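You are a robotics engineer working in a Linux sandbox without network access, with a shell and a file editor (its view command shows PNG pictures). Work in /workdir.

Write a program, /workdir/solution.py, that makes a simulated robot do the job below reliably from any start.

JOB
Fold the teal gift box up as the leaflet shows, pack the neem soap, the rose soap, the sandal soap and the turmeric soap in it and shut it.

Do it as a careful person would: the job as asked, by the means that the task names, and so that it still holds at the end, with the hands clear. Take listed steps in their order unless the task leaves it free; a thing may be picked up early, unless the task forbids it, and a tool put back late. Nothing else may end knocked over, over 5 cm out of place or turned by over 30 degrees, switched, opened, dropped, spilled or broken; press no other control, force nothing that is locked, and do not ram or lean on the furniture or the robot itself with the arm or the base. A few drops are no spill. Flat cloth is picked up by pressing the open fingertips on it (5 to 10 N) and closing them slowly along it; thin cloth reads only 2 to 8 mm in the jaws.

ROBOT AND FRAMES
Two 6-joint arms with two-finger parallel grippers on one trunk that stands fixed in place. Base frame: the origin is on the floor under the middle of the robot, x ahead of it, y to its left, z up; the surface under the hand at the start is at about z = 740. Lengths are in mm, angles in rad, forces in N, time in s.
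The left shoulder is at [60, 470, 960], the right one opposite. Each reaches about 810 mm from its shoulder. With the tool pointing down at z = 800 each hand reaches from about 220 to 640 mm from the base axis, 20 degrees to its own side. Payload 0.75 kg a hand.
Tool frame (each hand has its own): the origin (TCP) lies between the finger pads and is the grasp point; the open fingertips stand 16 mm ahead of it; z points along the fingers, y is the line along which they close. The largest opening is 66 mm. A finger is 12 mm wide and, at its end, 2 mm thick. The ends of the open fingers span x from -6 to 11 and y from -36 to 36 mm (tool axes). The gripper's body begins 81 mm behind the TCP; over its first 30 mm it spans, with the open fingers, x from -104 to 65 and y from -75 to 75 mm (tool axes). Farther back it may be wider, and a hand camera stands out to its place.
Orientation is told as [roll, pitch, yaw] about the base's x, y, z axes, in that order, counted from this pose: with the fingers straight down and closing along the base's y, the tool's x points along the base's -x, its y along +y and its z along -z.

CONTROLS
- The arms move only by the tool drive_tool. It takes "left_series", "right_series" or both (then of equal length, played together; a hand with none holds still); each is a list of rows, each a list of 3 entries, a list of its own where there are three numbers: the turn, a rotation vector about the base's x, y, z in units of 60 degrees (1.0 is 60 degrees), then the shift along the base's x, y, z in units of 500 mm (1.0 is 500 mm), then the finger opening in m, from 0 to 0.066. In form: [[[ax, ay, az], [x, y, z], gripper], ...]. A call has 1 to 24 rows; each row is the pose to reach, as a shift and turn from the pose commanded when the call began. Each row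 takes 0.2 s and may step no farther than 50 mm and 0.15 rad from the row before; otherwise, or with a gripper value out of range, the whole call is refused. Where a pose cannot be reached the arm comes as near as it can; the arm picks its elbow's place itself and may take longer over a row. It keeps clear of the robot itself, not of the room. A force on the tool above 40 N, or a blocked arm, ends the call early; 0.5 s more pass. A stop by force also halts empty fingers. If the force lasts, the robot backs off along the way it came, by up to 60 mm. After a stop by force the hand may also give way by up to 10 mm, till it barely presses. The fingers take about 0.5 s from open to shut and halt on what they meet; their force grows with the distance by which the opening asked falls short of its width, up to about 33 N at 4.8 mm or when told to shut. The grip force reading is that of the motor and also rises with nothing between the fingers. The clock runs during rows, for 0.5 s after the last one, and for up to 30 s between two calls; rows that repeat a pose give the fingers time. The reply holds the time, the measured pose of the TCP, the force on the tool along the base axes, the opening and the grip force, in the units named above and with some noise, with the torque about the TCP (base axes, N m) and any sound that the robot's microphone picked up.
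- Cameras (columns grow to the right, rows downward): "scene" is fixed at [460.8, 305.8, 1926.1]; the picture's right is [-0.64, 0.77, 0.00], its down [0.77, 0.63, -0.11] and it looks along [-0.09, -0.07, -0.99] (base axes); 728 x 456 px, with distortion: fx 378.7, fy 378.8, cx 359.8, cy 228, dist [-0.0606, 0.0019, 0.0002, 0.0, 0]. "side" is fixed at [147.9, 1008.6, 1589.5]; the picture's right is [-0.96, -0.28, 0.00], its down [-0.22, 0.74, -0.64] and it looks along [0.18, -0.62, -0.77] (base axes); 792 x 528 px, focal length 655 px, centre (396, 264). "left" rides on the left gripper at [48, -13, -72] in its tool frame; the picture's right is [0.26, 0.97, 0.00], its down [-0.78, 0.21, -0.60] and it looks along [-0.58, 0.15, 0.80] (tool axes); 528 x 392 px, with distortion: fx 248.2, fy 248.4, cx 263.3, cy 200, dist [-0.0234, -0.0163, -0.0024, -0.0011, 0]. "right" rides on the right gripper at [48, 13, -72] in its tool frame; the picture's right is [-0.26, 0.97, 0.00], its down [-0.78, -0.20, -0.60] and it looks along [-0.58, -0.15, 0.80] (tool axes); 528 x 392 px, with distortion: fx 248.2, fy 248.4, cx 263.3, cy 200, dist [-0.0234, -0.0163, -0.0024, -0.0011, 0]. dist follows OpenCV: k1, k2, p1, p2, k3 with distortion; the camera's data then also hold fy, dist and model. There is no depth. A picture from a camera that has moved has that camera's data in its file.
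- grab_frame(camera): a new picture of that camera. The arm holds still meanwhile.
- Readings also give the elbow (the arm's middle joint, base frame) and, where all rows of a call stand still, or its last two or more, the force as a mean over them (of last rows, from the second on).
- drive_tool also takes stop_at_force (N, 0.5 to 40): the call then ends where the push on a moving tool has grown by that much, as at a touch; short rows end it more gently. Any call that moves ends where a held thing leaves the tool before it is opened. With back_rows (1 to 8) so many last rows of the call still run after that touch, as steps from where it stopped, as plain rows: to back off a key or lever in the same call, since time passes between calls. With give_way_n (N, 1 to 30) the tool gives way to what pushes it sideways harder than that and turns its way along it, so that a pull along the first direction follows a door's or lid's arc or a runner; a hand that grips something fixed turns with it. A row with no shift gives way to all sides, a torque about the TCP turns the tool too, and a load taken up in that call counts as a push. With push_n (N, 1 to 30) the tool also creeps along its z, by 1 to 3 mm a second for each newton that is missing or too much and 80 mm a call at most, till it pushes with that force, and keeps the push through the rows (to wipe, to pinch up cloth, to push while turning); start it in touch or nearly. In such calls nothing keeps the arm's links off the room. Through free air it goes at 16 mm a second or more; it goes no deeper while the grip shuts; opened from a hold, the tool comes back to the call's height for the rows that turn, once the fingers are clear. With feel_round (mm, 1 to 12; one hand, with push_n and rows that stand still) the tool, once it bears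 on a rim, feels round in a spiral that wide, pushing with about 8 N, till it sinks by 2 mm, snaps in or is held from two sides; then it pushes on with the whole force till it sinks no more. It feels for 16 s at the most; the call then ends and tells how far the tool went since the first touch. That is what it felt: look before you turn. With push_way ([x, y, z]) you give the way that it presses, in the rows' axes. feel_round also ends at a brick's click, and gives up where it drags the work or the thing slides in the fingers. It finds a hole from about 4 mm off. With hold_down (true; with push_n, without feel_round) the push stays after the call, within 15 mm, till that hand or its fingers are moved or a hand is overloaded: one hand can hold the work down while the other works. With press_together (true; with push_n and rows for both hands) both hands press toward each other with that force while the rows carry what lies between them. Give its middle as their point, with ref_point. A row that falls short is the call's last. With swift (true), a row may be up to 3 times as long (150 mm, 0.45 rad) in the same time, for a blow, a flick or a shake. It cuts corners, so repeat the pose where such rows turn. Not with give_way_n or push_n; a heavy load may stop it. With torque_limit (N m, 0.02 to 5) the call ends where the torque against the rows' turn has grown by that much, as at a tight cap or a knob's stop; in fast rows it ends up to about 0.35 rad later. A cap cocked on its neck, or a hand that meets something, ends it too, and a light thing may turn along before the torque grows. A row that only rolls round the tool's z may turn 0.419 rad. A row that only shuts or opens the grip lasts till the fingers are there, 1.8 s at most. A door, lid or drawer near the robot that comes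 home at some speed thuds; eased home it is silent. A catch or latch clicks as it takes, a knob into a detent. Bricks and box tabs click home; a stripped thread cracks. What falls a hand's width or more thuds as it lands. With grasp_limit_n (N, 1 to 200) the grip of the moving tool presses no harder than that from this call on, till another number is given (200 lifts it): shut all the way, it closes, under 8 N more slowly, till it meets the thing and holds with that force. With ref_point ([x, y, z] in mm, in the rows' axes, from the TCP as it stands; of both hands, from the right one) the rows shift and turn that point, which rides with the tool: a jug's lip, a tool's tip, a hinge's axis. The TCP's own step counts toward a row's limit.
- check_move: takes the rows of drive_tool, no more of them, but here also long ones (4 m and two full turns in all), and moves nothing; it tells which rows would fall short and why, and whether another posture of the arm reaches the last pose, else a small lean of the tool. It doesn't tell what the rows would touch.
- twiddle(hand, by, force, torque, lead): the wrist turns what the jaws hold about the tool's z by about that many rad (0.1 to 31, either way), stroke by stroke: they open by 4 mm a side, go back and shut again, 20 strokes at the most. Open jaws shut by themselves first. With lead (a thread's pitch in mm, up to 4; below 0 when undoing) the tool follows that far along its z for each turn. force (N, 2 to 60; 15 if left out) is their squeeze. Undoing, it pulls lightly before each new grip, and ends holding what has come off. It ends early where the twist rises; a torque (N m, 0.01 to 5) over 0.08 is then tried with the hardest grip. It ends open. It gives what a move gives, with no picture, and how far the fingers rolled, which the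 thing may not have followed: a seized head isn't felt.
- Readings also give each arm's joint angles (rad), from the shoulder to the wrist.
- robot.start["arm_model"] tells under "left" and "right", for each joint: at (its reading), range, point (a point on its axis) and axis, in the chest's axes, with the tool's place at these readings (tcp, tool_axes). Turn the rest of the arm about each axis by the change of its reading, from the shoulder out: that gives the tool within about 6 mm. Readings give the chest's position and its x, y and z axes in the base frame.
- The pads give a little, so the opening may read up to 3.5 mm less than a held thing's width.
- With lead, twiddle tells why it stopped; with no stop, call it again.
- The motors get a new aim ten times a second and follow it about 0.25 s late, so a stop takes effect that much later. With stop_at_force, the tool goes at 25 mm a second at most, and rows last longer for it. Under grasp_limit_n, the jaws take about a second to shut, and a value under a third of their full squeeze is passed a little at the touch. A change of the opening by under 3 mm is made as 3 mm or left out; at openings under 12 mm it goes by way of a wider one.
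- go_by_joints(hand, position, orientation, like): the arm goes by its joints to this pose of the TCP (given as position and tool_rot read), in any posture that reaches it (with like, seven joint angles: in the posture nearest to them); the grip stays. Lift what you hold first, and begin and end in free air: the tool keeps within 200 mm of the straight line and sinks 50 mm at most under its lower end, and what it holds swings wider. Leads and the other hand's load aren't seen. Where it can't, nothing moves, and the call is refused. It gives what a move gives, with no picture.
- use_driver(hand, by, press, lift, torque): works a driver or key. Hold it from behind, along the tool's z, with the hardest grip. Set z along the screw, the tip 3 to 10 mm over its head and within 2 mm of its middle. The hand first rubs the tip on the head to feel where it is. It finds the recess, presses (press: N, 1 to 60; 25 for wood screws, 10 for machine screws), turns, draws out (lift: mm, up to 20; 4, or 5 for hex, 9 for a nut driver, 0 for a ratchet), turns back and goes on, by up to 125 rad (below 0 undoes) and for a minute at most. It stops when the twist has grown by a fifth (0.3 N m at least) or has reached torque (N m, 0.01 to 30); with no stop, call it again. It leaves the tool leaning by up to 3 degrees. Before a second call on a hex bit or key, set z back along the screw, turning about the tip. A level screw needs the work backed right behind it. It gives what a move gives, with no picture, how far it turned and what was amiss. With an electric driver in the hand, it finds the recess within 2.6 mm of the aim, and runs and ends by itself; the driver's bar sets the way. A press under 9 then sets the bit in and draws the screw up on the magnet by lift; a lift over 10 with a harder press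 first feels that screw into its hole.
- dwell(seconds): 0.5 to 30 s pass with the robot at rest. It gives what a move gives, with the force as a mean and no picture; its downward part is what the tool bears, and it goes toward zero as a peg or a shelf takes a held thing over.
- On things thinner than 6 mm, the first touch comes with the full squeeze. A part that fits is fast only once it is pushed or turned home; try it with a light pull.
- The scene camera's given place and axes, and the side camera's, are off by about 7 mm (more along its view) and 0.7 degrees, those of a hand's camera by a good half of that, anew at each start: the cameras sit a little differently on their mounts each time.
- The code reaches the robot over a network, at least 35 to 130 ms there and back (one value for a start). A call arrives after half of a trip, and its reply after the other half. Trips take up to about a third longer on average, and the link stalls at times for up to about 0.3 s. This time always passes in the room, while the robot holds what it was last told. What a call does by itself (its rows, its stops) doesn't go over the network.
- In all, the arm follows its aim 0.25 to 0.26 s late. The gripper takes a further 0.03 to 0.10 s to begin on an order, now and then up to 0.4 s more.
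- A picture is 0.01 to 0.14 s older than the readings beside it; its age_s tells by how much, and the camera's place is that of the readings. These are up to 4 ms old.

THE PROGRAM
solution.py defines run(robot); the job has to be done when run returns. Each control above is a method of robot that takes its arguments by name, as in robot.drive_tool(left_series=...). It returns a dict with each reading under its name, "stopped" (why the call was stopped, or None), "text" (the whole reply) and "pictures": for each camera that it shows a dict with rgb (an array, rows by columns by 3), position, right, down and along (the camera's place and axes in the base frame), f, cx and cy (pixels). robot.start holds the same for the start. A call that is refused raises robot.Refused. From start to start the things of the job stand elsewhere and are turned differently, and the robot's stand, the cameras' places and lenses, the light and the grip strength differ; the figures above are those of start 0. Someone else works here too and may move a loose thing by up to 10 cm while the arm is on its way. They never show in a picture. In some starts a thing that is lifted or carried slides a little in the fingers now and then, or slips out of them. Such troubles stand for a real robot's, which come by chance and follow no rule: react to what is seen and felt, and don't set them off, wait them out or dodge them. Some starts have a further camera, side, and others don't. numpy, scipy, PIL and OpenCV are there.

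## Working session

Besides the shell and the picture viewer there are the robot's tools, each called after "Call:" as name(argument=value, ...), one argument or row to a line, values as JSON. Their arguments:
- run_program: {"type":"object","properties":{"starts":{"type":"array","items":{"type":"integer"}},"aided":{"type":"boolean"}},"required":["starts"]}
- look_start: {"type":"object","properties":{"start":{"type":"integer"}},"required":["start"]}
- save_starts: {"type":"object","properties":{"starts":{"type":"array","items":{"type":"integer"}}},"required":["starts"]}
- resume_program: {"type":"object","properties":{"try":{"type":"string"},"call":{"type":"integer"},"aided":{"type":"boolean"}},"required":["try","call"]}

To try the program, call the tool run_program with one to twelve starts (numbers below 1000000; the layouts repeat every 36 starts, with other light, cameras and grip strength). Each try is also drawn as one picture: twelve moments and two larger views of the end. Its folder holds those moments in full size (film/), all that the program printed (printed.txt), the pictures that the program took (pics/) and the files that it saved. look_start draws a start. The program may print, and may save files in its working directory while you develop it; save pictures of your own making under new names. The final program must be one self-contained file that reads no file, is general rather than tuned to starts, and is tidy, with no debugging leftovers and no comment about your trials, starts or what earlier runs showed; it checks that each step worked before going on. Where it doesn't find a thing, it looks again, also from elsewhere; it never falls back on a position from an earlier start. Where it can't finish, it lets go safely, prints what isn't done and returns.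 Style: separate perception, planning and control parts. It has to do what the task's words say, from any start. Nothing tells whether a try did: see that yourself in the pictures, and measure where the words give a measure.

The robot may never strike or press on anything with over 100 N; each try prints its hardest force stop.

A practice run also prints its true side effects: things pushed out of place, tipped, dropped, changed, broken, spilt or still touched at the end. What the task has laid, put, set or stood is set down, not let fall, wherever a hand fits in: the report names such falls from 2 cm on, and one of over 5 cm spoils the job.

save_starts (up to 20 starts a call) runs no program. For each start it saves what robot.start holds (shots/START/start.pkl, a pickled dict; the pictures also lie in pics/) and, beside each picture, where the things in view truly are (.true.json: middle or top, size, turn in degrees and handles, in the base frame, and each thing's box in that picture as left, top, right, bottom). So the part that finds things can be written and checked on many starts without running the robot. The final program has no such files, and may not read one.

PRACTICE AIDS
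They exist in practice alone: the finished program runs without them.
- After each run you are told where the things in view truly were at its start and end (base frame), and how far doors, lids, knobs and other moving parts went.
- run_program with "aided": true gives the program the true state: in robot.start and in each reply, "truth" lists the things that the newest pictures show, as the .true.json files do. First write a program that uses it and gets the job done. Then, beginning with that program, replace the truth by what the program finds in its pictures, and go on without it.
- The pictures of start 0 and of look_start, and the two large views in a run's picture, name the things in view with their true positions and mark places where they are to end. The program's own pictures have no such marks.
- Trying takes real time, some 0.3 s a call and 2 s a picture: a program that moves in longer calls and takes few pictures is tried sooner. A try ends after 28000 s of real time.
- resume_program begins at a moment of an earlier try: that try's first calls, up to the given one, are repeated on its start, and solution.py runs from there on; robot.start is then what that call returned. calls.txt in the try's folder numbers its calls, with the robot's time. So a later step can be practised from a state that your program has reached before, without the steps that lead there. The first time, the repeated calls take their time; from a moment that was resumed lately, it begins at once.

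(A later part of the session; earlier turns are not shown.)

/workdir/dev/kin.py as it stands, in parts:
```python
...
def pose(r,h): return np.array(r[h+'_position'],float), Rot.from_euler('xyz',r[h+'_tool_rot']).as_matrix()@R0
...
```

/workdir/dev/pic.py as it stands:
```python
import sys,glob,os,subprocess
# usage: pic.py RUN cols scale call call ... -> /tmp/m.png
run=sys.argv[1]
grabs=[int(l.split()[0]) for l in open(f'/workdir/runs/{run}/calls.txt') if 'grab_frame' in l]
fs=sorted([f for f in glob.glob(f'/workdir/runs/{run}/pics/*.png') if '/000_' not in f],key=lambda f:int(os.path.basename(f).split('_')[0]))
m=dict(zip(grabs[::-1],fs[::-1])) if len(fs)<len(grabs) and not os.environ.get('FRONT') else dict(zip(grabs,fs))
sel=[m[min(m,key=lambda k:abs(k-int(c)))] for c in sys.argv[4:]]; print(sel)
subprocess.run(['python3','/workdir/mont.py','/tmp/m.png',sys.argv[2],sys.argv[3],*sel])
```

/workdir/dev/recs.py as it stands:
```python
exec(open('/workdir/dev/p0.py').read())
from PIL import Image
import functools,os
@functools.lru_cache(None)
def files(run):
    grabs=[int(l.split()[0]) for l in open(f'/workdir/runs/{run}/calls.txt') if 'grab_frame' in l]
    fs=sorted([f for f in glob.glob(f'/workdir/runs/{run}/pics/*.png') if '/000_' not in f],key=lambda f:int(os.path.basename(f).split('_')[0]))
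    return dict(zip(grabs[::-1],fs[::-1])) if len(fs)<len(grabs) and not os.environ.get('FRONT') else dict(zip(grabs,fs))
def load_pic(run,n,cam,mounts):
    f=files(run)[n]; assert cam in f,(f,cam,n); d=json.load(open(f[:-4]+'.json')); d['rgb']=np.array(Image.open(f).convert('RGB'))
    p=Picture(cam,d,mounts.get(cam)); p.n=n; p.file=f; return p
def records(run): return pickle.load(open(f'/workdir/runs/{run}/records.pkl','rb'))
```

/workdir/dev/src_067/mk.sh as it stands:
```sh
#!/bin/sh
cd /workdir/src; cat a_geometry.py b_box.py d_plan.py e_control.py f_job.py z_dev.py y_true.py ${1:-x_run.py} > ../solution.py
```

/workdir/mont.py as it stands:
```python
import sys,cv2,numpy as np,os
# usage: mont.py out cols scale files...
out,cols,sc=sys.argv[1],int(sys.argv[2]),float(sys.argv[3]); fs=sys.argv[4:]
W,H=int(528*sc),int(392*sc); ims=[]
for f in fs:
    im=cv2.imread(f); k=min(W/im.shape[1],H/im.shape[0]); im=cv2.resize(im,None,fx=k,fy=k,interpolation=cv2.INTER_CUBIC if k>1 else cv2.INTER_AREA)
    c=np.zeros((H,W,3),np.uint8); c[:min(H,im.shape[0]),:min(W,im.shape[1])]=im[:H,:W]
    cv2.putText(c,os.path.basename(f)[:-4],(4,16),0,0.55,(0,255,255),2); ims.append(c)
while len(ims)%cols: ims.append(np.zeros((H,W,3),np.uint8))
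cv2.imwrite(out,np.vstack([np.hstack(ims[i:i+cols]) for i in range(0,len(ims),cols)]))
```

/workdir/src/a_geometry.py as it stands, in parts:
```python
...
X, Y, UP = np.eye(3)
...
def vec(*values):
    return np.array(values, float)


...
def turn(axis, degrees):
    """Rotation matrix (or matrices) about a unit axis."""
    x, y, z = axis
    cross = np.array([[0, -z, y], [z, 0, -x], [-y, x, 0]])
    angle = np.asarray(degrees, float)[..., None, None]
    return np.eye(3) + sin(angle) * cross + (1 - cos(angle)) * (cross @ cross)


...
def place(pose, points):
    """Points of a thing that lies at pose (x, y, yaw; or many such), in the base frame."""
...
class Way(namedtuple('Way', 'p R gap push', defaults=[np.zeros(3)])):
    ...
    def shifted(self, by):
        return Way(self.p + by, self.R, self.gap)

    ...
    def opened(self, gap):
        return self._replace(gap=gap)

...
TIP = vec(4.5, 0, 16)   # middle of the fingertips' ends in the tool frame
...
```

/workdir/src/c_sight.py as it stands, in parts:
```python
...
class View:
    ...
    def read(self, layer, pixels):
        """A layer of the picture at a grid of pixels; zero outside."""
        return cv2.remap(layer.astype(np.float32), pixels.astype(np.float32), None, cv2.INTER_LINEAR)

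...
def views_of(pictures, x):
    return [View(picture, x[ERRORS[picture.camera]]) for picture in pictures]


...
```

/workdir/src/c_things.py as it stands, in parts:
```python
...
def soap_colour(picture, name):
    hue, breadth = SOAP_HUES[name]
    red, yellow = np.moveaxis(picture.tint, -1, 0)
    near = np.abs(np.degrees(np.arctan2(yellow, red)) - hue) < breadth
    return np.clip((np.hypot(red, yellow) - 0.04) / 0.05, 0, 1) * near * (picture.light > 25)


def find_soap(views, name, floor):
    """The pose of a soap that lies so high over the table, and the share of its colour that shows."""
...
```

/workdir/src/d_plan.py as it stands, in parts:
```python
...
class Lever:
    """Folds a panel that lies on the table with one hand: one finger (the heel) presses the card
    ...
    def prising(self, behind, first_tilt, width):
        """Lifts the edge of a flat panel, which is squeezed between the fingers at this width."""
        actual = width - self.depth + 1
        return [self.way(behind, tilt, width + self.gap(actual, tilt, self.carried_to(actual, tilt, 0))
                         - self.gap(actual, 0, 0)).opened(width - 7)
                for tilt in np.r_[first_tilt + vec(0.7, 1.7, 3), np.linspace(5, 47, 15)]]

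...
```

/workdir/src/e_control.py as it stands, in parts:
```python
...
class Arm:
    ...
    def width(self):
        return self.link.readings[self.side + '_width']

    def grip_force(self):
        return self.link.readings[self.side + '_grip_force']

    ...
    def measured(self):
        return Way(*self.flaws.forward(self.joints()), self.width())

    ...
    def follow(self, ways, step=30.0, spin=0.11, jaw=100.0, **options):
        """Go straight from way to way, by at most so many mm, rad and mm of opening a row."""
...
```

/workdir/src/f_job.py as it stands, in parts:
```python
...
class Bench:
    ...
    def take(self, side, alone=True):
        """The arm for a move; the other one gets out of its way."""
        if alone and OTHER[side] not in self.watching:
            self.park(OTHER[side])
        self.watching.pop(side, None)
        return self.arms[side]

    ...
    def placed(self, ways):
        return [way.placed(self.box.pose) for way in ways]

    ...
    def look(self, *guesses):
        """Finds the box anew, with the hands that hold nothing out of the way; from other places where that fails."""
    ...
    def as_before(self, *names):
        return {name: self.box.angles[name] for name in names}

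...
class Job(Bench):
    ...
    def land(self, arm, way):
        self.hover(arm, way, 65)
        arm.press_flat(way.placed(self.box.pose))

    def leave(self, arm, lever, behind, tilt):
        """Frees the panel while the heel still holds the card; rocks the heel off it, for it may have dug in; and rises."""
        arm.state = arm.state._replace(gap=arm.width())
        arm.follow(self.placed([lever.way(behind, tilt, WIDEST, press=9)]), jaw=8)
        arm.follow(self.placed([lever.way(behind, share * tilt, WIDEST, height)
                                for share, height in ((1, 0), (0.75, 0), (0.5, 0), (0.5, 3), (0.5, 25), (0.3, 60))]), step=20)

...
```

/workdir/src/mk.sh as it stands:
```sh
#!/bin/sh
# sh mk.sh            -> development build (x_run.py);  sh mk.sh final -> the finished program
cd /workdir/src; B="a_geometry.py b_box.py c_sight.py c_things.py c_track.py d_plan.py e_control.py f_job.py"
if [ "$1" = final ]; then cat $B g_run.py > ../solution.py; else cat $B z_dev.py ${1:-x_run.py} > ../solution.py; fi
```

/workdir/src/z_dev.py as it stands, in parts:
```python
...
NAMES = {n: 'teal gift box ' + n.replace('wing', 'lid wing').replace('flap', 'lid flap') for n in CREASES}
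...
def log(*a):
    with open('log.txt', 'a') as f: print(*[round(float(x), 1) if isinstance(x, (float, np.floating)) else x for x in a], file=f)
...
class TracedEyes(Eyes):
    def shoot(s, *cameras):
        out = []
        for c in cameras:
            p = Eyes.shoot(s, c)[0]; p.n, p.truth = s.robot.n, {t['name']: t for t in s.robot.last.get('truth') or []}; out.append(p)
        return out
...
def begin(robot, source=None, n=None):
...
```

View /tmp/m.png

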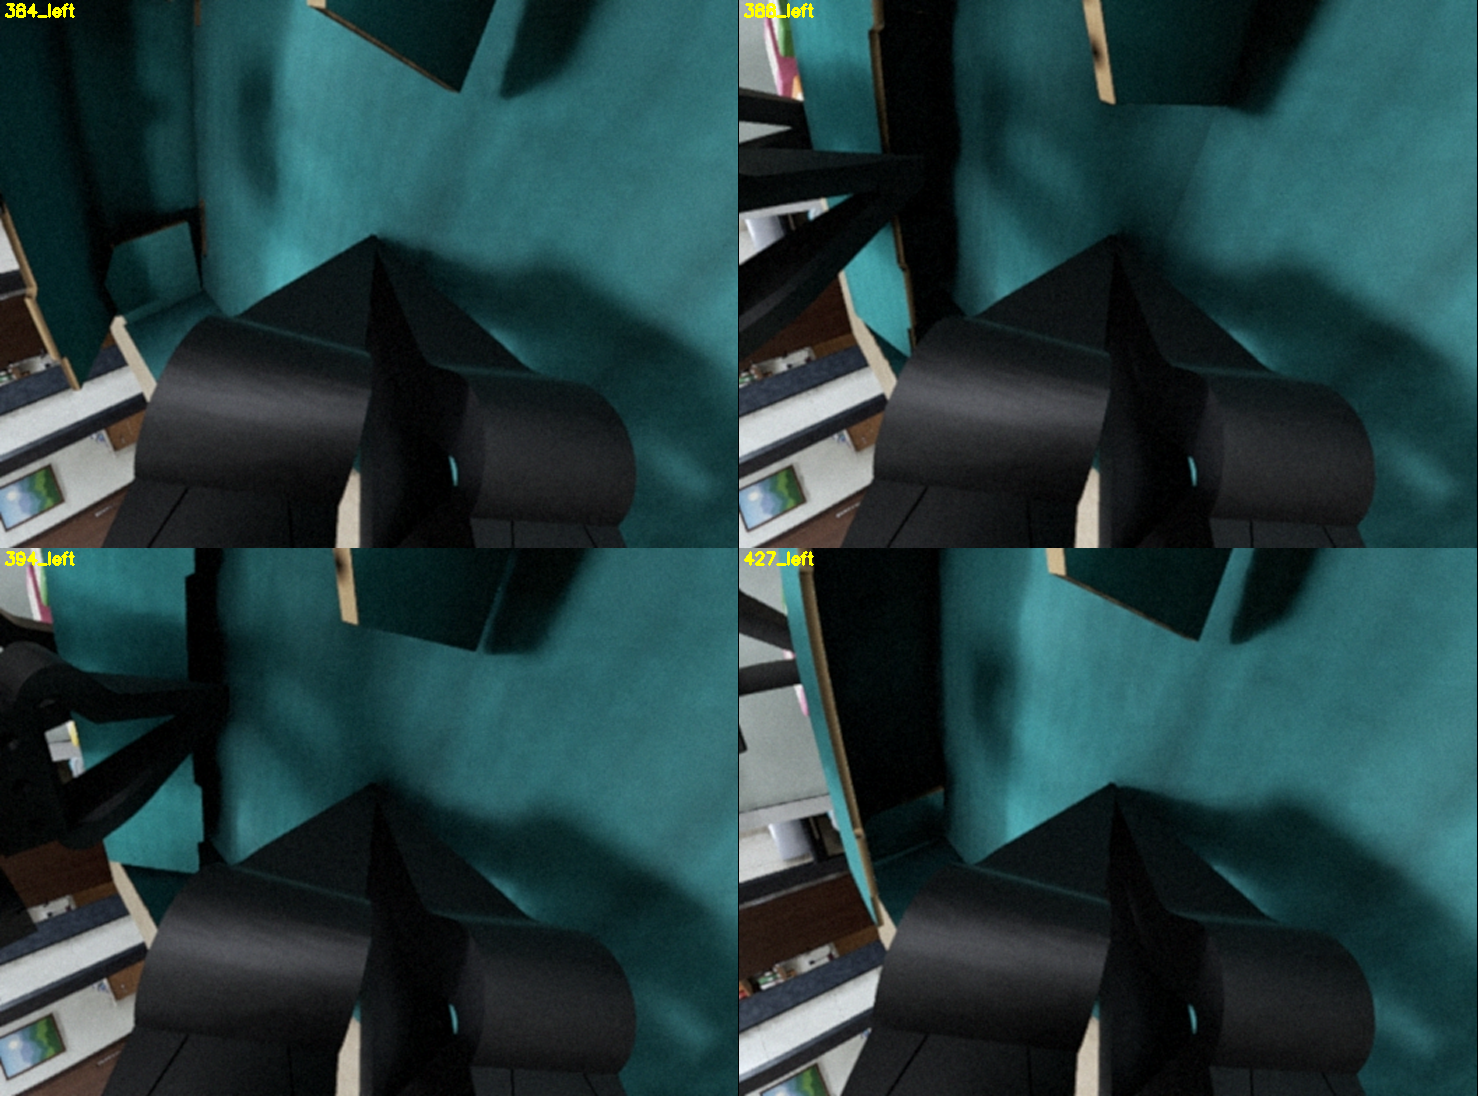

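```bash
cd /workdir; grep -A60 "== packing" runs/085_start27/log.txt | cut -c1-200 | tail -48; grep '!!' runs/085_start27/log.txt | cut -c1-150; python3 dev/pic.py 085_start33 2 1.3 717 718
```

```text
   neem soap [290. -18. -16.] in box [-21.  42.] ('e', array([10.,  0.,  1.]), 753.0, 0)
   rose soap [ 557. -312.  110.] in box [-221. -300.] ('e', array([13.,  1.,  1.]), 754.0, 0)
  pack_soap rose soap
   pinch 39.4 13.4
620 t1222 look [336 -11  72] e [-0.5  2.1 -0.1] 415/0  fw=84(89) lfe=84(90) rfe=82(90) 0.9s
   rose soap [364. -41. 167.] in box [-21. -35.] ('e', array([10., -1.,  4.]), 753.0, 0)
   sandal soap [ 440. -245.  105.] in box [-192. -169.] ('e', array([12.,  1., -2.]), 754.0, 0)
  pack_soap sandal soap
   pinch 39.4 12.8
636 t1246 look [337 -11  72] e [-0.3  2.2 -0.1] 415/0  lfe=84(90) rfe=82(90) 0.9s
   sandal soap [306.  33. 160.] in box [33. 43.] ('e', array([12.,  2., -3.]), 753.0, 0)
   turmeric soap [ 518. -214.  114.] in box [-140. -233.] ('e', array([12.,  2.,  0.]), 754.0, 0)
  pack_soap turmeric soap
   pinch 0.0 19.8
   blocked in pack_soap the soap is not in the fingers
  free_hands
660 t1288 look [336 -10  72] e [-0.5  2.2 -0.1] 408/1  lfe=84(90) rfe=82(90) 0.8s
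   turmeric soap [ 546. -198.  111.] in box [-116. -256.] ('e', array([13.,  2., -2.]), 754.0, 0)
   turmeric soap [ 546. -198.  111.] in box [-116. -256.] ('e', array([13.,  2., -2.]), 754.0, 0)
  pack_soap turmeric soap
   pinch 40.3 12.7
676 t1311 look [336 -11  72] e [-0.7  2.  -0.1] 405/1  lfe=83(90) rfe=82(90) 1.0s
   turmeric soap [386.   5. 156.] in box [ 30. -42.] ('e', array([11.,  3., -3.]), 753.0, 0)
== shutting the lid
  carry [370.  20.  85.]
   pinch 2.0 27.7
689 t1340 look [367  18  83] e [-1.1  2.2 -0. ] 388/1  rfe=82(90) 1.0s
  close_lid
  raise_lid
   pinch 2.2 16.6
707 t1380 look [367  19  84] e [-0.6  3.8  0.2] 180/6  fw=82(89) wt=73(90) bw=29(29) l=2 f=54 ls=102(89) lfe=83(90) rfe=82(90) 1.0s
      714 L1798 l err [-2. -1.  5.] w 64.6/65 g 0.1 F [13.  9.  2.] | [-8. -1.  1.] wt=91 iw=88 l=56 f=53 lbe=90 lw=87
  tuck_flap
      717 L1812 r err [ 1. -0.  8.] w 42.2/42 g 0.5 F [ 5. -4.  7.] | [-8. -1.  1.] l=58 f=63 rw=90
      720 L1814 l err [-2.  1.  3.] w 49.4/50 g 0.0 F [ 5. 12.  5.] | [-2. -1.  1.] bw=90 rbe=90
      723 L1815 l err [ 0. -2.  5.] w 49.4/50 g 0.1 F [ 9. 13.  6.] | [-2. -1.  0.]
      727 L1816 r err [ 1. -2.  6.] w 45.2/45 g 0.1 F [-19.  13.   4.] | [-4. -5. -0.] l=89 f=91
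      732 L1819 l err [ 1. -2.  0.] w 49.4/50 g 0.0 F [ -5. -13.  -8.] | [-4. -5. -0.]
737 t1432 look [369  10  83] e [-1.4  1.7 -0. ] 296/9  fw=84(89) wt=73(91) bw=90 l=85(89) f=87(90) lfe=83(90) lw=79 rfe=82(90) rw=90(90) 2.2s
== putting the tray back
  tray [ 532. -254.   22.] [21. 11.  1.]
  push_box [381. 110.  84.]
747 t1450 look [380 111  84] e [-1.2  0.6 -0.3] 354/8  ls=102(89) lw=80(88) rbe=82(89) 1.0s
  slide_tray [ 428. -131.   22.]
   touch right -1.9 err [-0.3, -0.6, 0.5]
757 t1472 look [380 111  84] e [-1.3  0.4 -0.4] 352/9  ls=102(89) lw=80(88) rbe=82(89) 0.7s
  tray [ 430. -136.   22.] [22.  8.  0.]
UNFINISHED the lid has come open
  !! 382 ['r'] stopped in row 4 (right hand): the force on the tool passed its limit  [] [-5 -5  0]
  !! 452 ['r']  ['heard: click, click'] [ 3  4 22]
['/workdir/runs/085_start33/pics/747_scene.png', '/workdir/runs/085_start33/pics/748_right.png']
```

View /tmp/m.png

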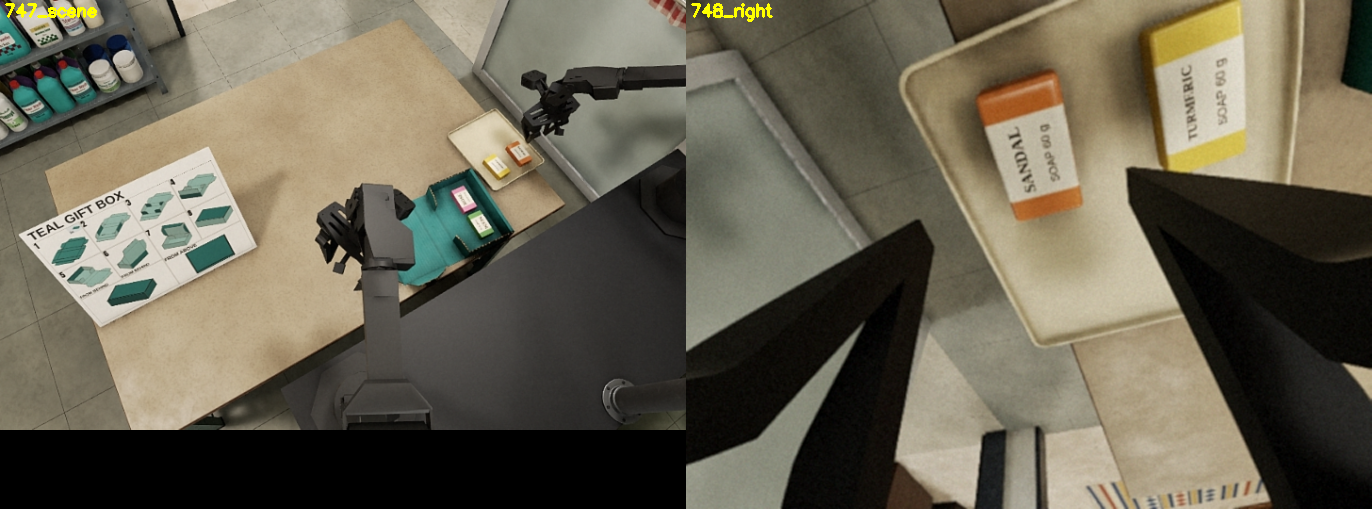

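```bash
cd /workdir; cat dev/p0.py; cat > /tmp/s.py <<'E'
exec(open('/workdir/dev/recs.py').read())
run='085_start33'; mounts,recs=records(run)
r=[r for r in recs if r['pics'][-1][0]<=715][-1]; x=r['after']
pics=[load_pic(run,717,'scene',mounts),load_pic(run,718,'right',mounts)]
views=views_of(pics,x)
for name in ('sandal soap','turmeric soap'):
    print(name,find_soap(views,name,4),find_soap(views[:1],name,4),find_soap(views[1:],name,4))
out=[]
for p in pics:
    c=soap_colour(p,'sandal soap'); out.append(cv2.resize(np.uint8(c*255),(728,456)))
cv2.imwrite('/tmp/m.png',np.hstack(out))
E
python3 /tmp/s.py; cat src/c_sight.py | sed -n 1,135p
```

```text
import sys,time,pickle,json,glob; sys.path.insert(0,'/workdir'); sys.path.insert(0,'/workdir/dev')
exec(''.join(open('/workdir/src/'+f).read() for f in('a_geometry.py','b_box.py','c_sight.py','c_things.py','c_track.py')))
np.set_printoptions(linewidth=220,suppress=True,precision=1)
def mount_of(start,h):
    c=Picture(h,start['pictures'][h]); R=Rotation.from_euler('xyz',start[h+'_tool_rot']).as_matrix()@FINGERS_DOWN
    return R.T@(c.p-start[h+'_position']),R.T@c.R
def draw(pics,x,reach=2,zoom=1):
    out=[]
    for v in views_of(pics,x):
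        im=cv2.resize(v.picture.rgb[...,::-1].astype(np.uint8),None,fx=zoom,fy=zoom,interpolation=cv2.INTER_CUBIC); sh=Shape(x)
        for P in sh.polygons: cv2.polylines(im,[np.int32(((v.pixels(along_outline(P,10))+.5)*zoom-.5)*8)],True,(0,255,255),1,cv2.LINE_AA,3)
        for t in sh.match(v,reach).target: cv2.circle(im,tuple(np.int32((t+.5)*zoom)),1,(0,0,255),-1)
        out.append(im)
    return out
sandal soap (array([ 880.6, -609.5,  170. ]), array([0. , 0.9])) (array([ 410.1, -258.5,  177. ]), array([0.9])) (array([ 879.1, -609.5,   -8.5]), array([0.9]))
turmeric soap (array([ 409.6, -173. ,  184.5]), array([0.8, 0.8])) (array([ 408.2, -175.5,  185.5]), array([0.9])) (array([ 409.5, -173. ,    4. ]), array([0.8]))


# ======================================================================================
# Perception: the model of the box is fitted to the outline of the teal in pictures
# ======================================================================================

def shade(darkness):
    """Teal is sorted into the shades 2 (as lying card) to 6 (as standing card); 1 is the table, 0 all else."""
    return 2 + np.round(4 * np.clip(darkness, 0, 1))


# How well what is seen (columns) agrees with the shade that the model expects there (rows).
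AGREEMENT = np.zeros((16, 16), np.int8)
AGREEMENT[2:7, 1], AGREEMENT[2:7, 2:7] = -7, 7 - np.abs(np.arange(5) - np.arange(5)[:, None])


class Picture:
    """A picture sorted by colour, its lens, and the place that is given for its camera."""

    def __init__(self, camera, data, mount=None):
        self.camera, self.mount = camera, mount
        self.p = vec(*data['position'])
        self.R = Rotation.from_matrix(np.array([data['right'], data['down'], data['along']]).T).as_matrix()
        self.focal, self.middle = vec(data['f'], data.get('fy', data['f'])), vec(data['cx'], data['cy'])
        self.distortion = data.get('dist', np.zeros(5))
        if mount:
            tool = self.R @ mount[1].T
            self.joints = inverse(camera, self.p - tool @ mount[0], tool)
        self.rgb = data['rgb'].astype(np.float32)
        self.teal = self.rgb @ np.float32([-1, 0.5, 0.5])
        self.light, smooth = self.rgb.mean(2), cv2.GaussianBlur(self.rgb, (0, 0), 0.6)
        self.is_teal = self.teal / (3 * self.light + 30) > 0.09
        self.yellow = smooth @ np.float32([0.7, 0.3, -1])
        warmth = self.yellow / (smooth.sum(2) + 30)
        beige = (self.light > 100) & (warmth > 0.03)
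        warmth, light = warmth - np.median(np.r_[warmth[beige], 0.08]), self.light / np.median(np.r_[self.light[beige], 160])
        self.is_table = ((warmth > -0.034) & (light > 0.62)) | ((warmth > -0.012) & (light > 0.42))
        self.is_white = ((warmth < -0.034) & (light > 0.8) | (warmth < -0.018) & (light > 1.2)) & (warmth > -0.13)
        tint = -np.diff(smooth) / (smooth.sum(2, keepdims=True) + 30)   # red over green, green over blue
        self.tint = tint - np.median(np.r_[tint[beige], [[0.04, 0.05]]], 0)
        self.is_plain = self.is_table & (np.linalg.norm(self.tint, axis=2) < 0.06)
        lit = np.percentile(np.r_[self.light[self.is_teal], 1], 85)
        self.kind = np.uint8(np.where(self.is_teal, shade((0.8 - self.light / lit) / 0.35), self.is_table))


class View:
    """A picture with its camera where it truly is. The errors are those of the camera's place
    (mm and mrad along its axes) and, for a hand's camera, the flaws of its arm."""

    def __init__(self, picture, errors):
        self.picture, p, R = picture, picture.p, picture.R
        if picture.mount:
            tcp, tool = Flaws(picture.camera, errors[6:]).forward(picture.joints)
            p, R = tcp + tool @ picture.mount[0], tool @ picture.mount[1]
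        self.p, self.R = p + R @ errors[:3], R @ cv2.Rodrigues(errors[3:6] / 1000)[0]

    def pixels(self, points):
        local = (points - self.p) @ self.R
        x, y = np.moveaxis(local[..., :2] / np.maximum(local[..., 2:], 5), -1, 0)
        k1, k2, p1, p2, k3 = self.picture.distortion
        r2 = np.minimum(x * x + y * y, 2.6)   # beyond the picture's corners the lens model is void
        gain, xy = 1 + r2 * (k1 + r2 * (k2 + r2 * k3)), np.clip(x * y, -1.3, 1.3)
        bent = np.stack([x * gain + 2 * p1 * xy + p2 * (r2 + 2 * np.minimum(x * x, r2)),
                         y * gain + 2 * p2 * xy + p1 * (r2 + 2 * np.minimum(y * y, r2))], -1)
        return np.clip(bent * self.picture.focal + self.picture.middle, -3000, 3000)

    def read(self, layer, pixels):
        """A layer of the picture at a grid of pixels; zero outside."""
        return cv2.remap(layer.astype(np.float32), pixels.astype(np.float32), None, cv2.INTER_LINEAR)

    def paint(self, polygons, values):
        """A picture of convex polygons (or the hulls of solids), the higher over the lower."""
        canvas = np.zeros(self.picture.light.shape, np.uint8)
        ends = np.cumsum([len(polygon) for polygon in polygons])[:-1]
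        corners = np.split(np.int32(self.pixels(np.concatenate(polygons)) * 8), ends)
        for i in np.argsort([polygon[:, 2].sum() / len(polygon) for polygon in polygons]):
            cv2.fillConvexPoly(canvas, cv2.convexHull(corners[i]), int(values[i]), shift=3)
        return canvas

    def sum_over(self, layer, solid):
        mask = self.paint([solid], [1])
        return cv2.mean(layer, mask)[0] * cv2.countNonZero(mask)


def climb(score, start, steps, halvings):
    """Goes uphill along the given steps, which are halved where none of them gains."""
    best, here = score(start), start
    for scale in 0.5 ** np.arange(halvings + 1):
        for _ in range(12):
            before = best
            for step in np.r_[steps, -steps] * scale:
                value = score(here + step)
                if value > best:
                    best, here = value, here + step
            if best == before:
                break
    return here, best


# All unknowns stand in one vector: the pose of the box, its angles, and the errors of the cameras.
POSE, ANGLES = slice(0, 3), slice(3, 17)
ERRORS = {'scene': slice(17, 23), 'left': slice(23, 40), 'right': slice(40, 57)}
UNKNOWNS = np.eye(57)
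ANGLE = {name: 3 + i for i, name in enumerate(CREASES)}


def blank_map():
    """Which panel lies at each millimetre of the flat blank (-1: none), counted from (-200, -200)."""
    labels = np.full((500, 400), -1, np.int32)
    for i, panel in enumerate(PANELS.values()):
        cv2.fillPoly(labels, [np.int32(np.round(panel.outline[:, 1::-1] + 200))], i)
    return labels


def panel_at(points):
    cells = np.clip(np.nan_to_num(points[..., :2]) + 200.5, 0, np.array(BLANK_MAP.shape) - 1).astype(int)
    return BLANK_MAP[cells[..., 0], cells[..., 1]]


def rim_points():
    """Points along the edges of all panels: their panel, place and outward direction in the flat blank."""
    rows = []
    for i, panel in enumerate(PANELS.values()):
        for a, b in zip(panel.outline, np.roll(panel.outline, -1, 0)):
            count, outward = int((np.linalg.norm(b - a) - 4) / 5), np.cross(unit(b - a), UP)
            outward *= -1 if panel_at((a + b) / 2 + 2 * outward) == i else 1
            rows += [(i, a + (b - a) * (k + 1) / (count + 1), outward) for k in range(count)]
    return [np.array(column) for column in zip(*rows)]


BLANK_MAP = blank_map()
RIM_PANEL, RIM_POINT, RIM_OUTWARD = rim_points()
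RIM_IS_CUT = panel_at(RIM_POINT + 1.6 * RIM_OUTWARD) < 0
Match = namedtuple('Match', 'rim face target normal contradicted')
```

View /tmp/m.png

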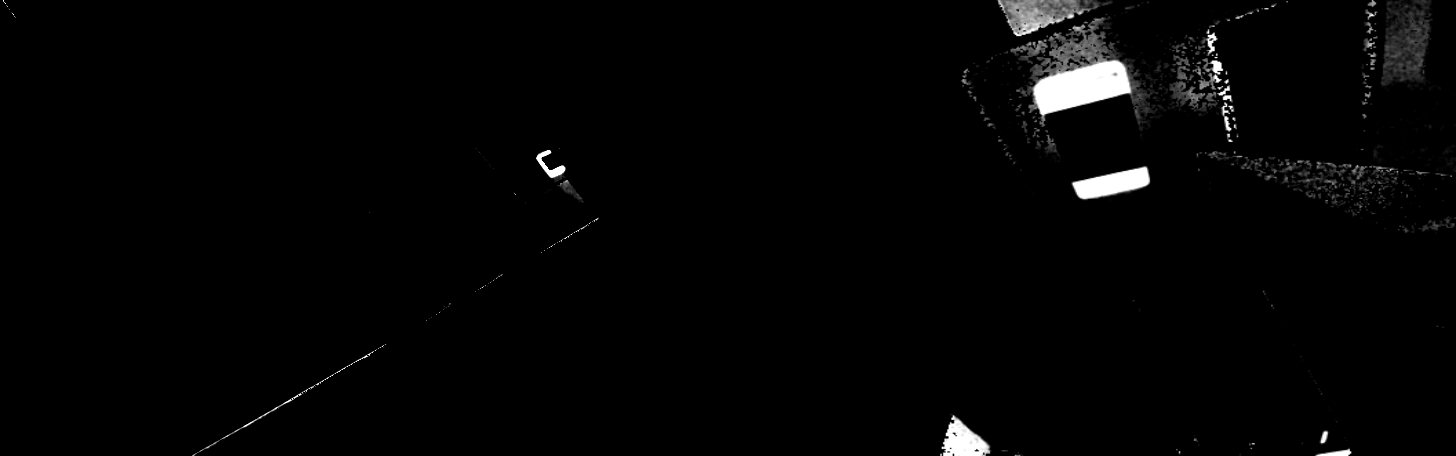

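```bash
cd /workdir/src; cat a_geometry.py | sed -n 1,189p | grep -v '^$' | cut -c1-170 | sed -n 1,150p; grep -n "GRID\|CELL" c_sight.py | head
```

```text
"""Fold the teal gift box as the leaflet shows, pack the four soaps in it and shut it.
Parts: geometry, the model of the box, perception, planning, arm control, and the job itself.
Lengths are in mm, forces in N, joint angles in rad, all other angles in degrees.
"""
from collections import namedtuple
from contextlib import suppress
from functools import partial
import cv2
import numpy as np
from scipy.spatial.transform import Rotation
class Unfinished(Exception):
    """A step cannot be done."""
# ======================================================================================
# Geometry
# ======================================================================================
X, Y, UP = np.eye(3)
TABLE = 740.0
def vec(*values):
    return np.array(values, float)
def sin(degrees):
    return np.sin(np.radians(degrees))
def cos(degrees):
    return np.cos(np.radians(degrees))
def unit(v):
    return np.asarray(v, float) / np.linalg.norm(v)
def turn(axis, degrees):
    """Rotation matrix (or matrices) about a unit axis."""
    x, y, z = axis
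    cross = np.array([[0, -z, y], [z, 0, -x], [-y, x, 0]])
    angle = np.asarray(degrees, float)[..., None, None]
    return np.eye(3) + sin(angle) * cross + (1 - cos(angle)) * (cross @ cross)
def turn_between(a, b):
    """Rotation vector that takes the axes a to the axes b."""
    return Rotation.from_matrix(b @ a.T).as_rotvec()
def axes(z, y):
    """Tool axes with the fingers along z, closing as nearly along y as they can."""
    z = unit(z)
    y = unit(y - z * (y @ z))
    return np.array([np.cross(y, z), y, z]).T
def place(pose, points):
    """Points of a thing that lies at pose (x, y, yaw; or many such), in the base frame."""
    pose = np.asarray(pose, float)
    origin = np.concatenate([pose[..., :2], np.full(pose.shape[:-1] + (1,), TABLE)], -1)
    if np.ndim(points) == 2:
        origin = origin[..., None, :]
    return origin + np.asarray(points, float) @ np.swapaxes(turn(UP, pose[..., 2]), -1, -2)
def rectangle(length, width, z=0.0):
    return np.array([[-1, -1, 0], [1, -1, 0], [1, 1, 0], [-1, 1, 0]]) * vec(length, width, 0) / 2 + UP * z
def along_outline(corners, step):
    """Points round a polygon, at most step apart."""
    return np.concatenate([np.linspace(a, b, int(np.linalg.norm(b - a) / step) + 1, endpoint=False)
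                           for a, b in zip(corners, np.roll(corners, -1, 0))])
class Way(namedtuple('Way', 'p R gap push', defaults=[np.zeros(3)])):
    """A pose of a hand, its opening, and the force that its fingertips are to exert."""
    def shifted(self, by):
        return Way(self.p + by, self.R, self.gap)
    def backed(self, distance):
        return self.shifted(-self.R[:, 2] * distance)
    def opened(self, gap):
        return self._replace(gap=gap)
    def placed(self, pose):
        R = turn(UP, pose[2])
        return Way(place(pose, self.p), R @ self.R, self.gap, R @ self.push)
TIP = vec(4.5, 0, 16)   # middle of the fingertips' ends in the tool frame
TIP_WIDTH, TIP_THICKNESS, WIDEST = 11.0, 2.5, 66.0
def tips_at(point, R, gap, across=0.0, push=(0, 0, 0), lowest=False):
    """The way with the fingertips' end (so far across the jaws; or its lowest corner) at a point."""
    corner = -TIP_WIDTH / 2 * np.clip(R[2, 0] / 0.05, -1, 1) if lowest else 0.0
    return Way(point - R @ (TIP + vec(corner, across, 0)), R, gap, vec(*push))
# ---- Kinematics of the arms
SHOULDER = {'left': vec(60, 470, 960), 'right': vec(60, -470, 960)}
JOINT_SIGNS = {'left': vec(-1, 1, 1, -1, 1, -1), 'right': np.ones(6)}
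JOINT_LOW = vec(-3.054, -1.815, 0.035, -3.054, -1.833, -3.054)
JOINT_HIGH = vec(3.054, 1.222, 3.107, 3.054, 2.199, 3.054)
UPPER_ARM, UPPER_ARM_BEND, FOREARM, HAND = 305.85, 0.1963, 300.0, 199.7
FINGERS_DOWN = np.diag([-1.0, 1, -1])
FLANGE = np.array([[0, 0, 1.0], [0, 1, 0], [-1, 0, 0]])
PLATFORM_FRONT, PLATFORM_UNDERSIDE, PLATFORM_TOP = 183.0, 785.0, 830.0
def joint(axis, angle):
    return turn(axis, np.degrees(angle))
def chain(side, q):
    """TCP, tool axes, and a point and the direction of each joint's axis."""
    shoulder, waist = SHOULDER[side], joint(UP, q[0])
    elbow = shoulder + waist @ joint(Y, q[1] + UPPER_ARM_BEND) @ UP * UPPER_ARM
    forearm = waist @ joint(Y, q[1] + q[2] - np.pi / 2)
    wrist = elbow + forearm[:, 0] * FOREARM
    rolled = forearm @ joint(X, q[3])
    R = rolled @ joint(Y, q[4]) @ joint(X, q[5]) @ FLANGE
    points = np.array([shoulder, shoulder, elbow, wrist, wrist, wrist])
    directions = np.array([UP, waist[:, 1], waist[:, 1], forearm[:, 0], rolled[:, 1], R[:, 2]])
    return wrist + R[:, 2] * HAND, R, points, directions
def forward(side, q):
    return chain(side, q)[:2]
def inverse(side, p, R):
    """Joint angles for one pose or many; nan where the arm is too short."""
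    wrist = p - R[..., 2] * HAND - SHOULDER[side]
    out, distance = np.hypot(wrist[..., 0], wrist[..., 1]), np.linalg.norm(wrist, axis=-1)
    with np.errstate(invalid='ignore'):
        at_shoulder = np.arccos((UPPER_ARM ** 2 + distance ** 2 - FOREARM ** 2) / (2 * UPPER_ARM * distance))
        at_elbow = np.arccos((UPPER_ARM ** 2 + FOREARM ** 2 - distance ** 2) / (2 * UPPER_ARM * FOREARM))
    q0 = np.arctan2(wrist[..., 1], wrist[..., 0])
    q1 = np.arctan2(out, wrist[..., 2]) - at_shoulder - UPPER_ARM_BEND
    q2 = np.pi - at_elbow + UPPER_ARM_BEND
    M = np.swapaxes(joint(UP, q0) @ joint(Y, q1 + q2 - np.pi / 2), -1, -2) @ R @ FLANGE.T
    return np.stack([q0, q1, q2, np.arctan2(M[..., 1, 0], -M[..., 2, 0]), np.arccos(np.clip(M[..., 0, 0], -1, 1)),
                     np.arctan2(M[..., 0, 1], M[..., 0, 2])], -1)
class Flaws:
    """How an arm differs from its drawing: the errors of its six joint readings (mrad),
    and of its shoulder's place (mm) and tilt (mrad)."""
    def __init__(self, side, errors=np.zeros(11)):
        self.side, self.offsets = side, errors[:6] / 1000
        self.shoulder, self.tilt = SHOULDER[side] + errors[6:9], cv2.Rodrigues(np.r_[errors[9:], 0] / 1000)[0]
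    def forward(self, q):
        p, R = forward(self.side, q + self.offsets)
        return self.shoulder + self.tilt @ (p - SHOULDER[self.side]), self.tilt @ R
    def inverse(self, p, R):
        return inverse(self.side, SHOULDER[self.side] + (p - self.shoulder) @ self.tilt, self.tilt.T @ R) - self.offsets
def joint_margin(q):
    return np.nan_to_num(np.minimum(q - JOINT_LOW, JOINT_HIGH - q).min(-1), nan=-1.0)
def block(xs, ys, zs):
    return np.array([[x, y, z] for x in xs for y in ys for z in zs], float)
# Rail, two cameras and wrist of a gripper, in its tool frame.
HAND_BLOCKS = [block((-37, 25), (-75, 75), (-103, -72)), block((25, 62), (-28, 28), (-93, -73)),
               block((-114, -37), (-22, 22), (-145, -96)), block((-35, 35), (-40, 40), (-230, -103))]
def hand_points(gap):
    fingers = [block((-half, half), (-gap / 2 - thick, gap / 2 + thick), [z])
               for z, half, thick in ((10, 15, 17), (-20, 17, 21), (-50, 27, 26))]
    return np.concatenate(HAND_BLOCKS + fingers)
238:CELL = 4.0
239:GRID = np.stack(np.meshgrid(np.arange(100, 860, CELL), np.arange(-620, 620, CELL), [TABLE], indexing='ij'), -1)[:, :, 0]
244:    return np.clip(np.round((points[..., :2] - GRID[0, 0, :2]) / CELL), 0, np.array(GRID.shape[:2]) - 1).astype(int)
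249:    points = GRID + UP * height
256:    areas = stats[1:, cv2.CC_STAT_AREA] * CELL ** 2
257:    return [GRID[labels == i + 1] for i in np.argsort(-areas) if areas[i] >= least_area]
```

```bash
cd /workdir/src; cat > x_prise.py <<'E'
def tips(job, arm, lever):
    m = arm.measured(); back = turn(UP, -job.box.pose[2]); out = []
    for s in (-1, 1):
        p = m.p + m.R @ (TIP + vec(0, s * lever.flip * (m.gap / 2 + 1.2), 0)); l = back @ (p - place(job.box.pose, 0 * X))
        out += [(l - lever.hinge) @ lever.outward, l[2]]
    return out
def state(job, arm, lever, name=None):
    a = ''
    if name:
        th = {}
        for p in job.eyes.shoot('scene'): th.update(p.truth)
        a = f" A{th[NAMES[name]]['now']:.0f}" if NAMES[name] in th else ' A?'
    hx, hz, tx, tz = tips(job, arm, lever)
    return f'[h{hx:.1f},{hz:.1f} t{tz:.1f} w{arm.width():.1f} g{arm.grip_force():.0f}{a}]'
def trial(job, name, along, tilt, force, probe):
    lever = Lever(name, along, 1); arm = job.take('left'); behind = lever.close; span = lever.depth + behind; o = f'{tilt} {force} '
    job.land(arm, lever.way(behind, 0, span + 4)); o += state(job, arm, lever)
    if probe:
        way = lever.way(behind, -7, span + 4, 0); toe = way.p + way.R @ (TIP + vec(0, lever.flip * (way.gap / 2 + 1.2), 0))
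        arm.follow(job.placed([way.shifted(UP * (-0.5 - toe[2]))._replace(push=-16 * UP)]), spin=0.03); o += ' probe' + state(job, arm, lever)
        arm.follow(job.placed([lever.way(behind, 0, span + 4)]), spin=0.03); o += state(job, arm, lever)
    arm.follow(job.placed([lever.way(behind, tilt, span + 4)] * 2)); o += state(job, arm, lever)
    arm.follow(job.placed([lever.way(behind, tilt, span).opened(span - 10)] * 4), grasp_limit_n=force); o += '\n      ' + state(job, arm, lever, name)
    ways = job.placed(lever.prising(behind, tilt, arm.width()))
    for part in (ways[:2], ways[2:3], ways[3:4]):
        arm.follow(part); o += state(job, arm, lever, name)
    log(o)
    job.leave(arm, lever, behind, 5)
    job.look()
def run(robot):
    job = begin(robot, '085_start19', 677)
    job.look()
    for k, (tilt, force) in enumerate([(-2.2, 7), (-2.2, 11), (-2.8, 7), (-2.8, 11), (-3.5, 7), (-3.5, 11), (-4.5, 7), (-4.5, 11), (-1.2, 11), (-2.8, 16)]):
        with suppress(Blocked): trial(job, 'flap', 40, tilt, force, k in (0, 5, 9))
E
sh mk.sh x_prise.py
```

```text
(no output)
```

Call:
resume_program(
  try="085_start19",
  call=677,
  aided=true,
)

```text
start 19: the program ran to its end; ended at 1569 s after 209 calls; force stops 2, the hardest at 46 N; side effects: soap dish was pushed out of place; picture: runs/086_start19/film.png
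truly, at the start (base frame, mm): teal gift box middle [275.0, 112.0, 741.0], turned -120.0 degrees; neem soap middle [422.0, -205.0, 754.0], turned -65.0 degrees; teal gift box inside top [276.0, 111.0, 743.0], turned -120.0 degrees; rose soap middle [344.0, -236.0, 754.0], turned -70.0 degrees; sandal soap middle [461.0, -301.0, 754.0], turned -72.0 degrees; turmeric soap middle [383.0, -332.0, 754.0], turned -66.0 degrees; teal gift box back wall middle [353.0, 66.0, 741.0], turned to -0.0 degrees (shut 90.0, open 0.0); teal gift box lid middle [427.0, 23.0, 741.0], turned to -0.0 degrees (shut 90.0, open 0.0); teal gift box right back ear middle [290.0, -42.0, 741.0], turned to 0.0 degrees (shut 90.0, open 0.0); teal gift box left back ear middle [416.0, 175.0, 741.0], turned to 0.0 degrees (shut 90.0, open 0.0); teal gift box right lid wing middle [372.0, -78.0, 741.0], turned to 0.0 degrees (shut 90.0, open 0.0); teal gift box left lid wing middle [488.0, 121.0, 741.0], turned to 0.0 degrees (shut 90.0, open 0.0); teal gift box right side middle [212.0, 3.0, 741.0], turned to 0.0 degrees (shut 90.0, open 0.0); teal gift box left side middle [338.0, 220.0, 741.0], turned to 0.0 degrees (shut 90.0, open 0.0); teal gift box lid flap middle [497.0, -18.0, 741.0], turned to 0.0 degrees (shut 90.0, open 0.0); teal gift box front wall middle [197.0, 158.0, 741.0], turned to -0.0 degrees (shut 90.0, open 0.0)
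truly, at the end (base frame, mm): teal gift box middle [344.0, -48.0, 742.0], turned -18.0 degrees; neem soap middle [474.0, -286.0, 754.0], turned -66.0 degrees; teal gift box inside top [344.0, -47.0, 743.0], turned -18.0 degrees; rose soap middle [395.0, -317.0, 754.0], turned -71.0 degrees; sandal soap middle [511.0, -383.0, 754.0], turned -73.0 degrees; turmeric soap middle [433.0, -413.0, 754.0], turned -67.0 degrees; guest soap tray middle [453.0, -350.0, 747.0], turned -159.0 degrees; teal gift box wall top middle [324.0, -109.0, 790.0], turned to 88.4 degrees (shut 90.0, open 0.0); teal gift box right side middle [441.0, -79.0, 766.0], turned to 89.1 degrees (shut 90.0, open 0.0); teal gift box front wall middle [323.0, -112.0, 766.0], turned to 89.4 degrees (shut 90.0, open 0.0); teal gift box inner wall middle [325.0, -105.0, 766.0], turned to 90.8 degrees (shut 90.0, open 0.0); box leaflet middle [527.0, 576.0, 873.0], turned -92.0 degrees; teal gift box left lid wing middle [295.0, 156.0, 755.0], turned to 49.8 degrees (shut 90.0, open 0.0); teal gift box lid flap middle [422.0, 197.0, 742.0], turned to 0.1 degrees (shut 90.0, open 0.0); teal gift box left front ear middle [255.0, -86.0, 766.0], turned to 89.6 degrees (shut 90.0, open 0.0); teal gift box right back ear middle [436.0, -6.0, 766.0], turned to 79.9 degrees (shut 90.0, open 0.0)
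truly, parts that move: teal gift box back wall turns from 90 (shut) to 0 (open) degrees: -0 at the start, -2 to 4.4 on the way, -0 at the end; teal gift box lid turns from 90 (shut) to 0 (open) degrees: -0 at the start, -0.1 to 2.6 on the way, 0 at the end; teal gift box right back ear turns from 90 (shut) to 0 (open) degrees: 0 at the start, -3.6 to 147.2 on the way, 79.9 at the end; teal gift box left back ear turns from 90 (shut) to 0 (open) degrees: 0 at the start, -0.4 to 152.9 on the way, 86.3 at the end; teal gift box right lid wing turns from 90 (shut) to 0 (open) degrees: 0 at the start, 0 to 154.1 on the way, 89.7 at the end; teal gift box left lid wing turns from 90 (shut) to 0 (open) degrees: 0 at the start, 0 to 87.6 on the way, 49.8 at the end; teal gift box right side turns from 90 (shut) to 0 (open) degrees: 0 at the start, 0 to 136.2 on the way, 89.1 at the end; teal gift box left side turns from 90 (shut) to 0 (open) degrees: 0 at the start, 0 to 134.4 on the way, 89.1 at the end
```

```bash
cd /workdir; grep -v "touch\|slack" runs/086_start19/log.txt | cut -c1-260 | sed 's/ e \[.*//' 
```

```text
680 t0 look [348 -12  72]
-2.2 7 [h-13.2,2.9 t2.7 w55.8 g0] probe[h-12.1,6.5 t0.4 w55.5 g0][h-12.7,3.2 t3.0 w55.5 g0][h-12.7,3.2 t1.0 w55.8 g0]
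      [h-12.1,3.1 t0.9 w50.5 g9 A1][h-11.9,3.1 t2.5 w50.5 g8 A3][h-12.1,3.3 t3.7 w50.5 g8 A4][h-12.3,3.2 t7.2 w50.2 g8 A10]
702 t1361 look [348 -13  72]
-2.2 11 [h-12.2,2.7 t2.9 w54.0 g0][h-12.3,3.2 t1.4 w54.2 g0]
      [h-11.9,3.0 t1.1 w49.8 g9 A1][h-11.8,3.0 t2.6 w49.8 g9 A3][h-11.9,3.0 t3.6 w49.8 g10 A4][h-12.1,2.9 t7.3 w49.5 g8 A10]
722 t1383 look [349 -15  72]
-2.8 7 [h-12.5,2.9 t2.6 w54.0 g0][h-12.2,3.2 t0.4 w54.0 g1]
      [h-10.6,3.3 t0.8 w50.0 g8 A1][h-10.5,3.0 t1.6 w50.0 g7 A2][h-10.9,3.0 t2.9 w50.0 g7 A4][h-10.8,3.3 t7.2 w49.5 g6 A10]
742 t1404 look [349 -15  72]
-2.8 11 [h-13.6,2.9 t2.7 w55.5 g0][h-13.4,3.2 t0.7 w55.8 g0]
      [h-12.7,3.0 t0.6 w50.8 g9 A1][h-12.8,3.2 t2.0 w50.8 g10 A3][h-12.8,2.9 t3.0 w50.5 g9 A4][h-12.7,3.0 t7.4 w50.2 g10 A10]
762 t1426 look [350 -16  72]
-3.5 7 [h-12.9,3.0 t2.6 w53.8 g0][h-12.3,3.3 t0.2 w53.8 g0]
      [h-9.5,3.2 t0.3 w49.8 g5 A0][h-9.7,3.1 t1.4 w49.8 g4 A2][h-9.6,3.3 t3.1 w49.5 g7 A4][h-9.6,3.2 t7.2 w49.2 g6 A10]
782 t1449 look [350 -18  72]
-3.5 11 [h-13.5,2.8 t2.8 w54.0 g0] probe[h-12.1,5.9 t-0.2 w53.5 g0][h-12.7,2.8 t2.8 w54.0 g0][h-12.3,2.9 t-0.0 w54.0 g0]
      [h-10.9,2.9 t0.2 w50.5 g9 A0][h-11.3,2.9 t1.4 w50.2 g9 A2][h-11.3,2.9 t2.4 w50.2 g9 A3][h-11.1,2.7 t7.3 w50.0 g9 A10]
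804 t1475 look [351 -18  72]
-4.5 7 [h-12.9,2.9 t2.7 w54.0 g0][h-12.1,4.2 t-0.0 w54.0 g0]
      [h-0.5,3.2 t0.3 w42.0 g4 A0][h-0.0,3.0 t1.4 w39.2 g12 A2][h-0.4,3.0 t2.4 w39.2 g7 A3][h-0.8,2.9 t6.6 w39.0 g6 A9]
824 t1497 look [349 -27  72]
-4.5 11 [h-12.7,3.0 t2.5 w53.8 g0][h-11.9,4.7 t0.4 w53.5 g0]
      [h-1.3,3.8 t0.7 w42.8 g2 A0][h-0.0,3.3 t1.7 w38.0 g9 A1][h-0.1,3.3 t2.5 w38.0 g9 A3][h-0.4,3.2 t6.9 w37.8 g9 A9]
844 t1520 look [345 -38  72]
-1.2 11 [h-13.2,3.0 t2.6 w54.5 g0][h-13.1,3.1 t1.7 w54.5 g0]
      [h-13.0,3.5 t2.1 w50.8 g9 A0][h-11.6,3.5 t3.7 w49.0 g9 A2][h-11.3,3.6 t5.0 w48.8 g9 A4][h-11.4,3.3 t7.2 w48.8 g9 A8]
864 t1543 look [344 -40  72]
-2.8 16 [h-13.5,2.9 t2.7 w54.0 g0] probe[h-12.7,6.7 t0.4 w54.2 g0][h-13.0,3.1 t2.9 w54.2 g0][h-12.7,3.2 t0.5 w54.5 g1]
      [h-8.6,3.3 t1.2 w47.0 g16 A1][h-8.8,3.3 t2.3 w46.8 g16 A3][h-8.7,3.2 t3.4 w46.8 g15 A5][h-8.7,3.6 t7.8 w46.5 g14 A10]
886 t1569 look [344 -44  72]
```

```bash
cd /workdir/src; python3 - <<'E'
s=open('x_prise.py').read()
a=s.index('def trial'); 
s=s[:a]+'''def trial(job, name, along, tilt, force, cuts):
    lever = Lever(name, along, 1); arm = job.take('left'); behind = lever.close; span = lever.depth + behind; o = f'{tilt} {force} '
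    job.land(arm, lever.way(behind, 0, span + 4))
    arm.follow(job.placed([lever.way(behind, tilt, span + 4)] * 2 + [lever.way(behind, tilt, span).opened(span - 10)] * 4), grasp_limit_n=force); o += state(job, arm, lever)
    ways = job.placed(lever.prising(behind, tilt, arm.width()))
    for a, b in zip(cuts, cuts[1:]):
        arm.follow(ways[a:b]); o += f' {b}' + state(job, arm, lever, name) + str(np.int32(turn(UP, -job.box.pose[2]) @ job.link.readings['left_force']))
        if arm.width() < arm.state.gap + 1 and arm.grip_force() < 1.5: break
    log(o)
    job.leave(arm, lever, behind, 5 + 3 * (b - 4))
    job.look(job.as_before(name))
def run(robot):
    job = begin(robot, '085_start19', 677)
    for tilt, force, cuts in [(-2.2, 7, (0, 18)), (-2.2, 7, (0, 5, 18)), (-2.2, 7, (0, 4, 5, 6, 7, 8, 9, 10, 12, 15, 18)), (-2.2, 11, (0, 4, 5, 6, 7, 8, 9, 10, 12, 15, 18))]:
        with suppress(Blocked): trial(job, 'flap', 40, tilt, force, cuts)
        if job.box.angles['flap'] > 12: break
'''
open('x_prise.py','w').write(s)
E
sh mk.sh x_prise.py
```

```text
(no output)
```

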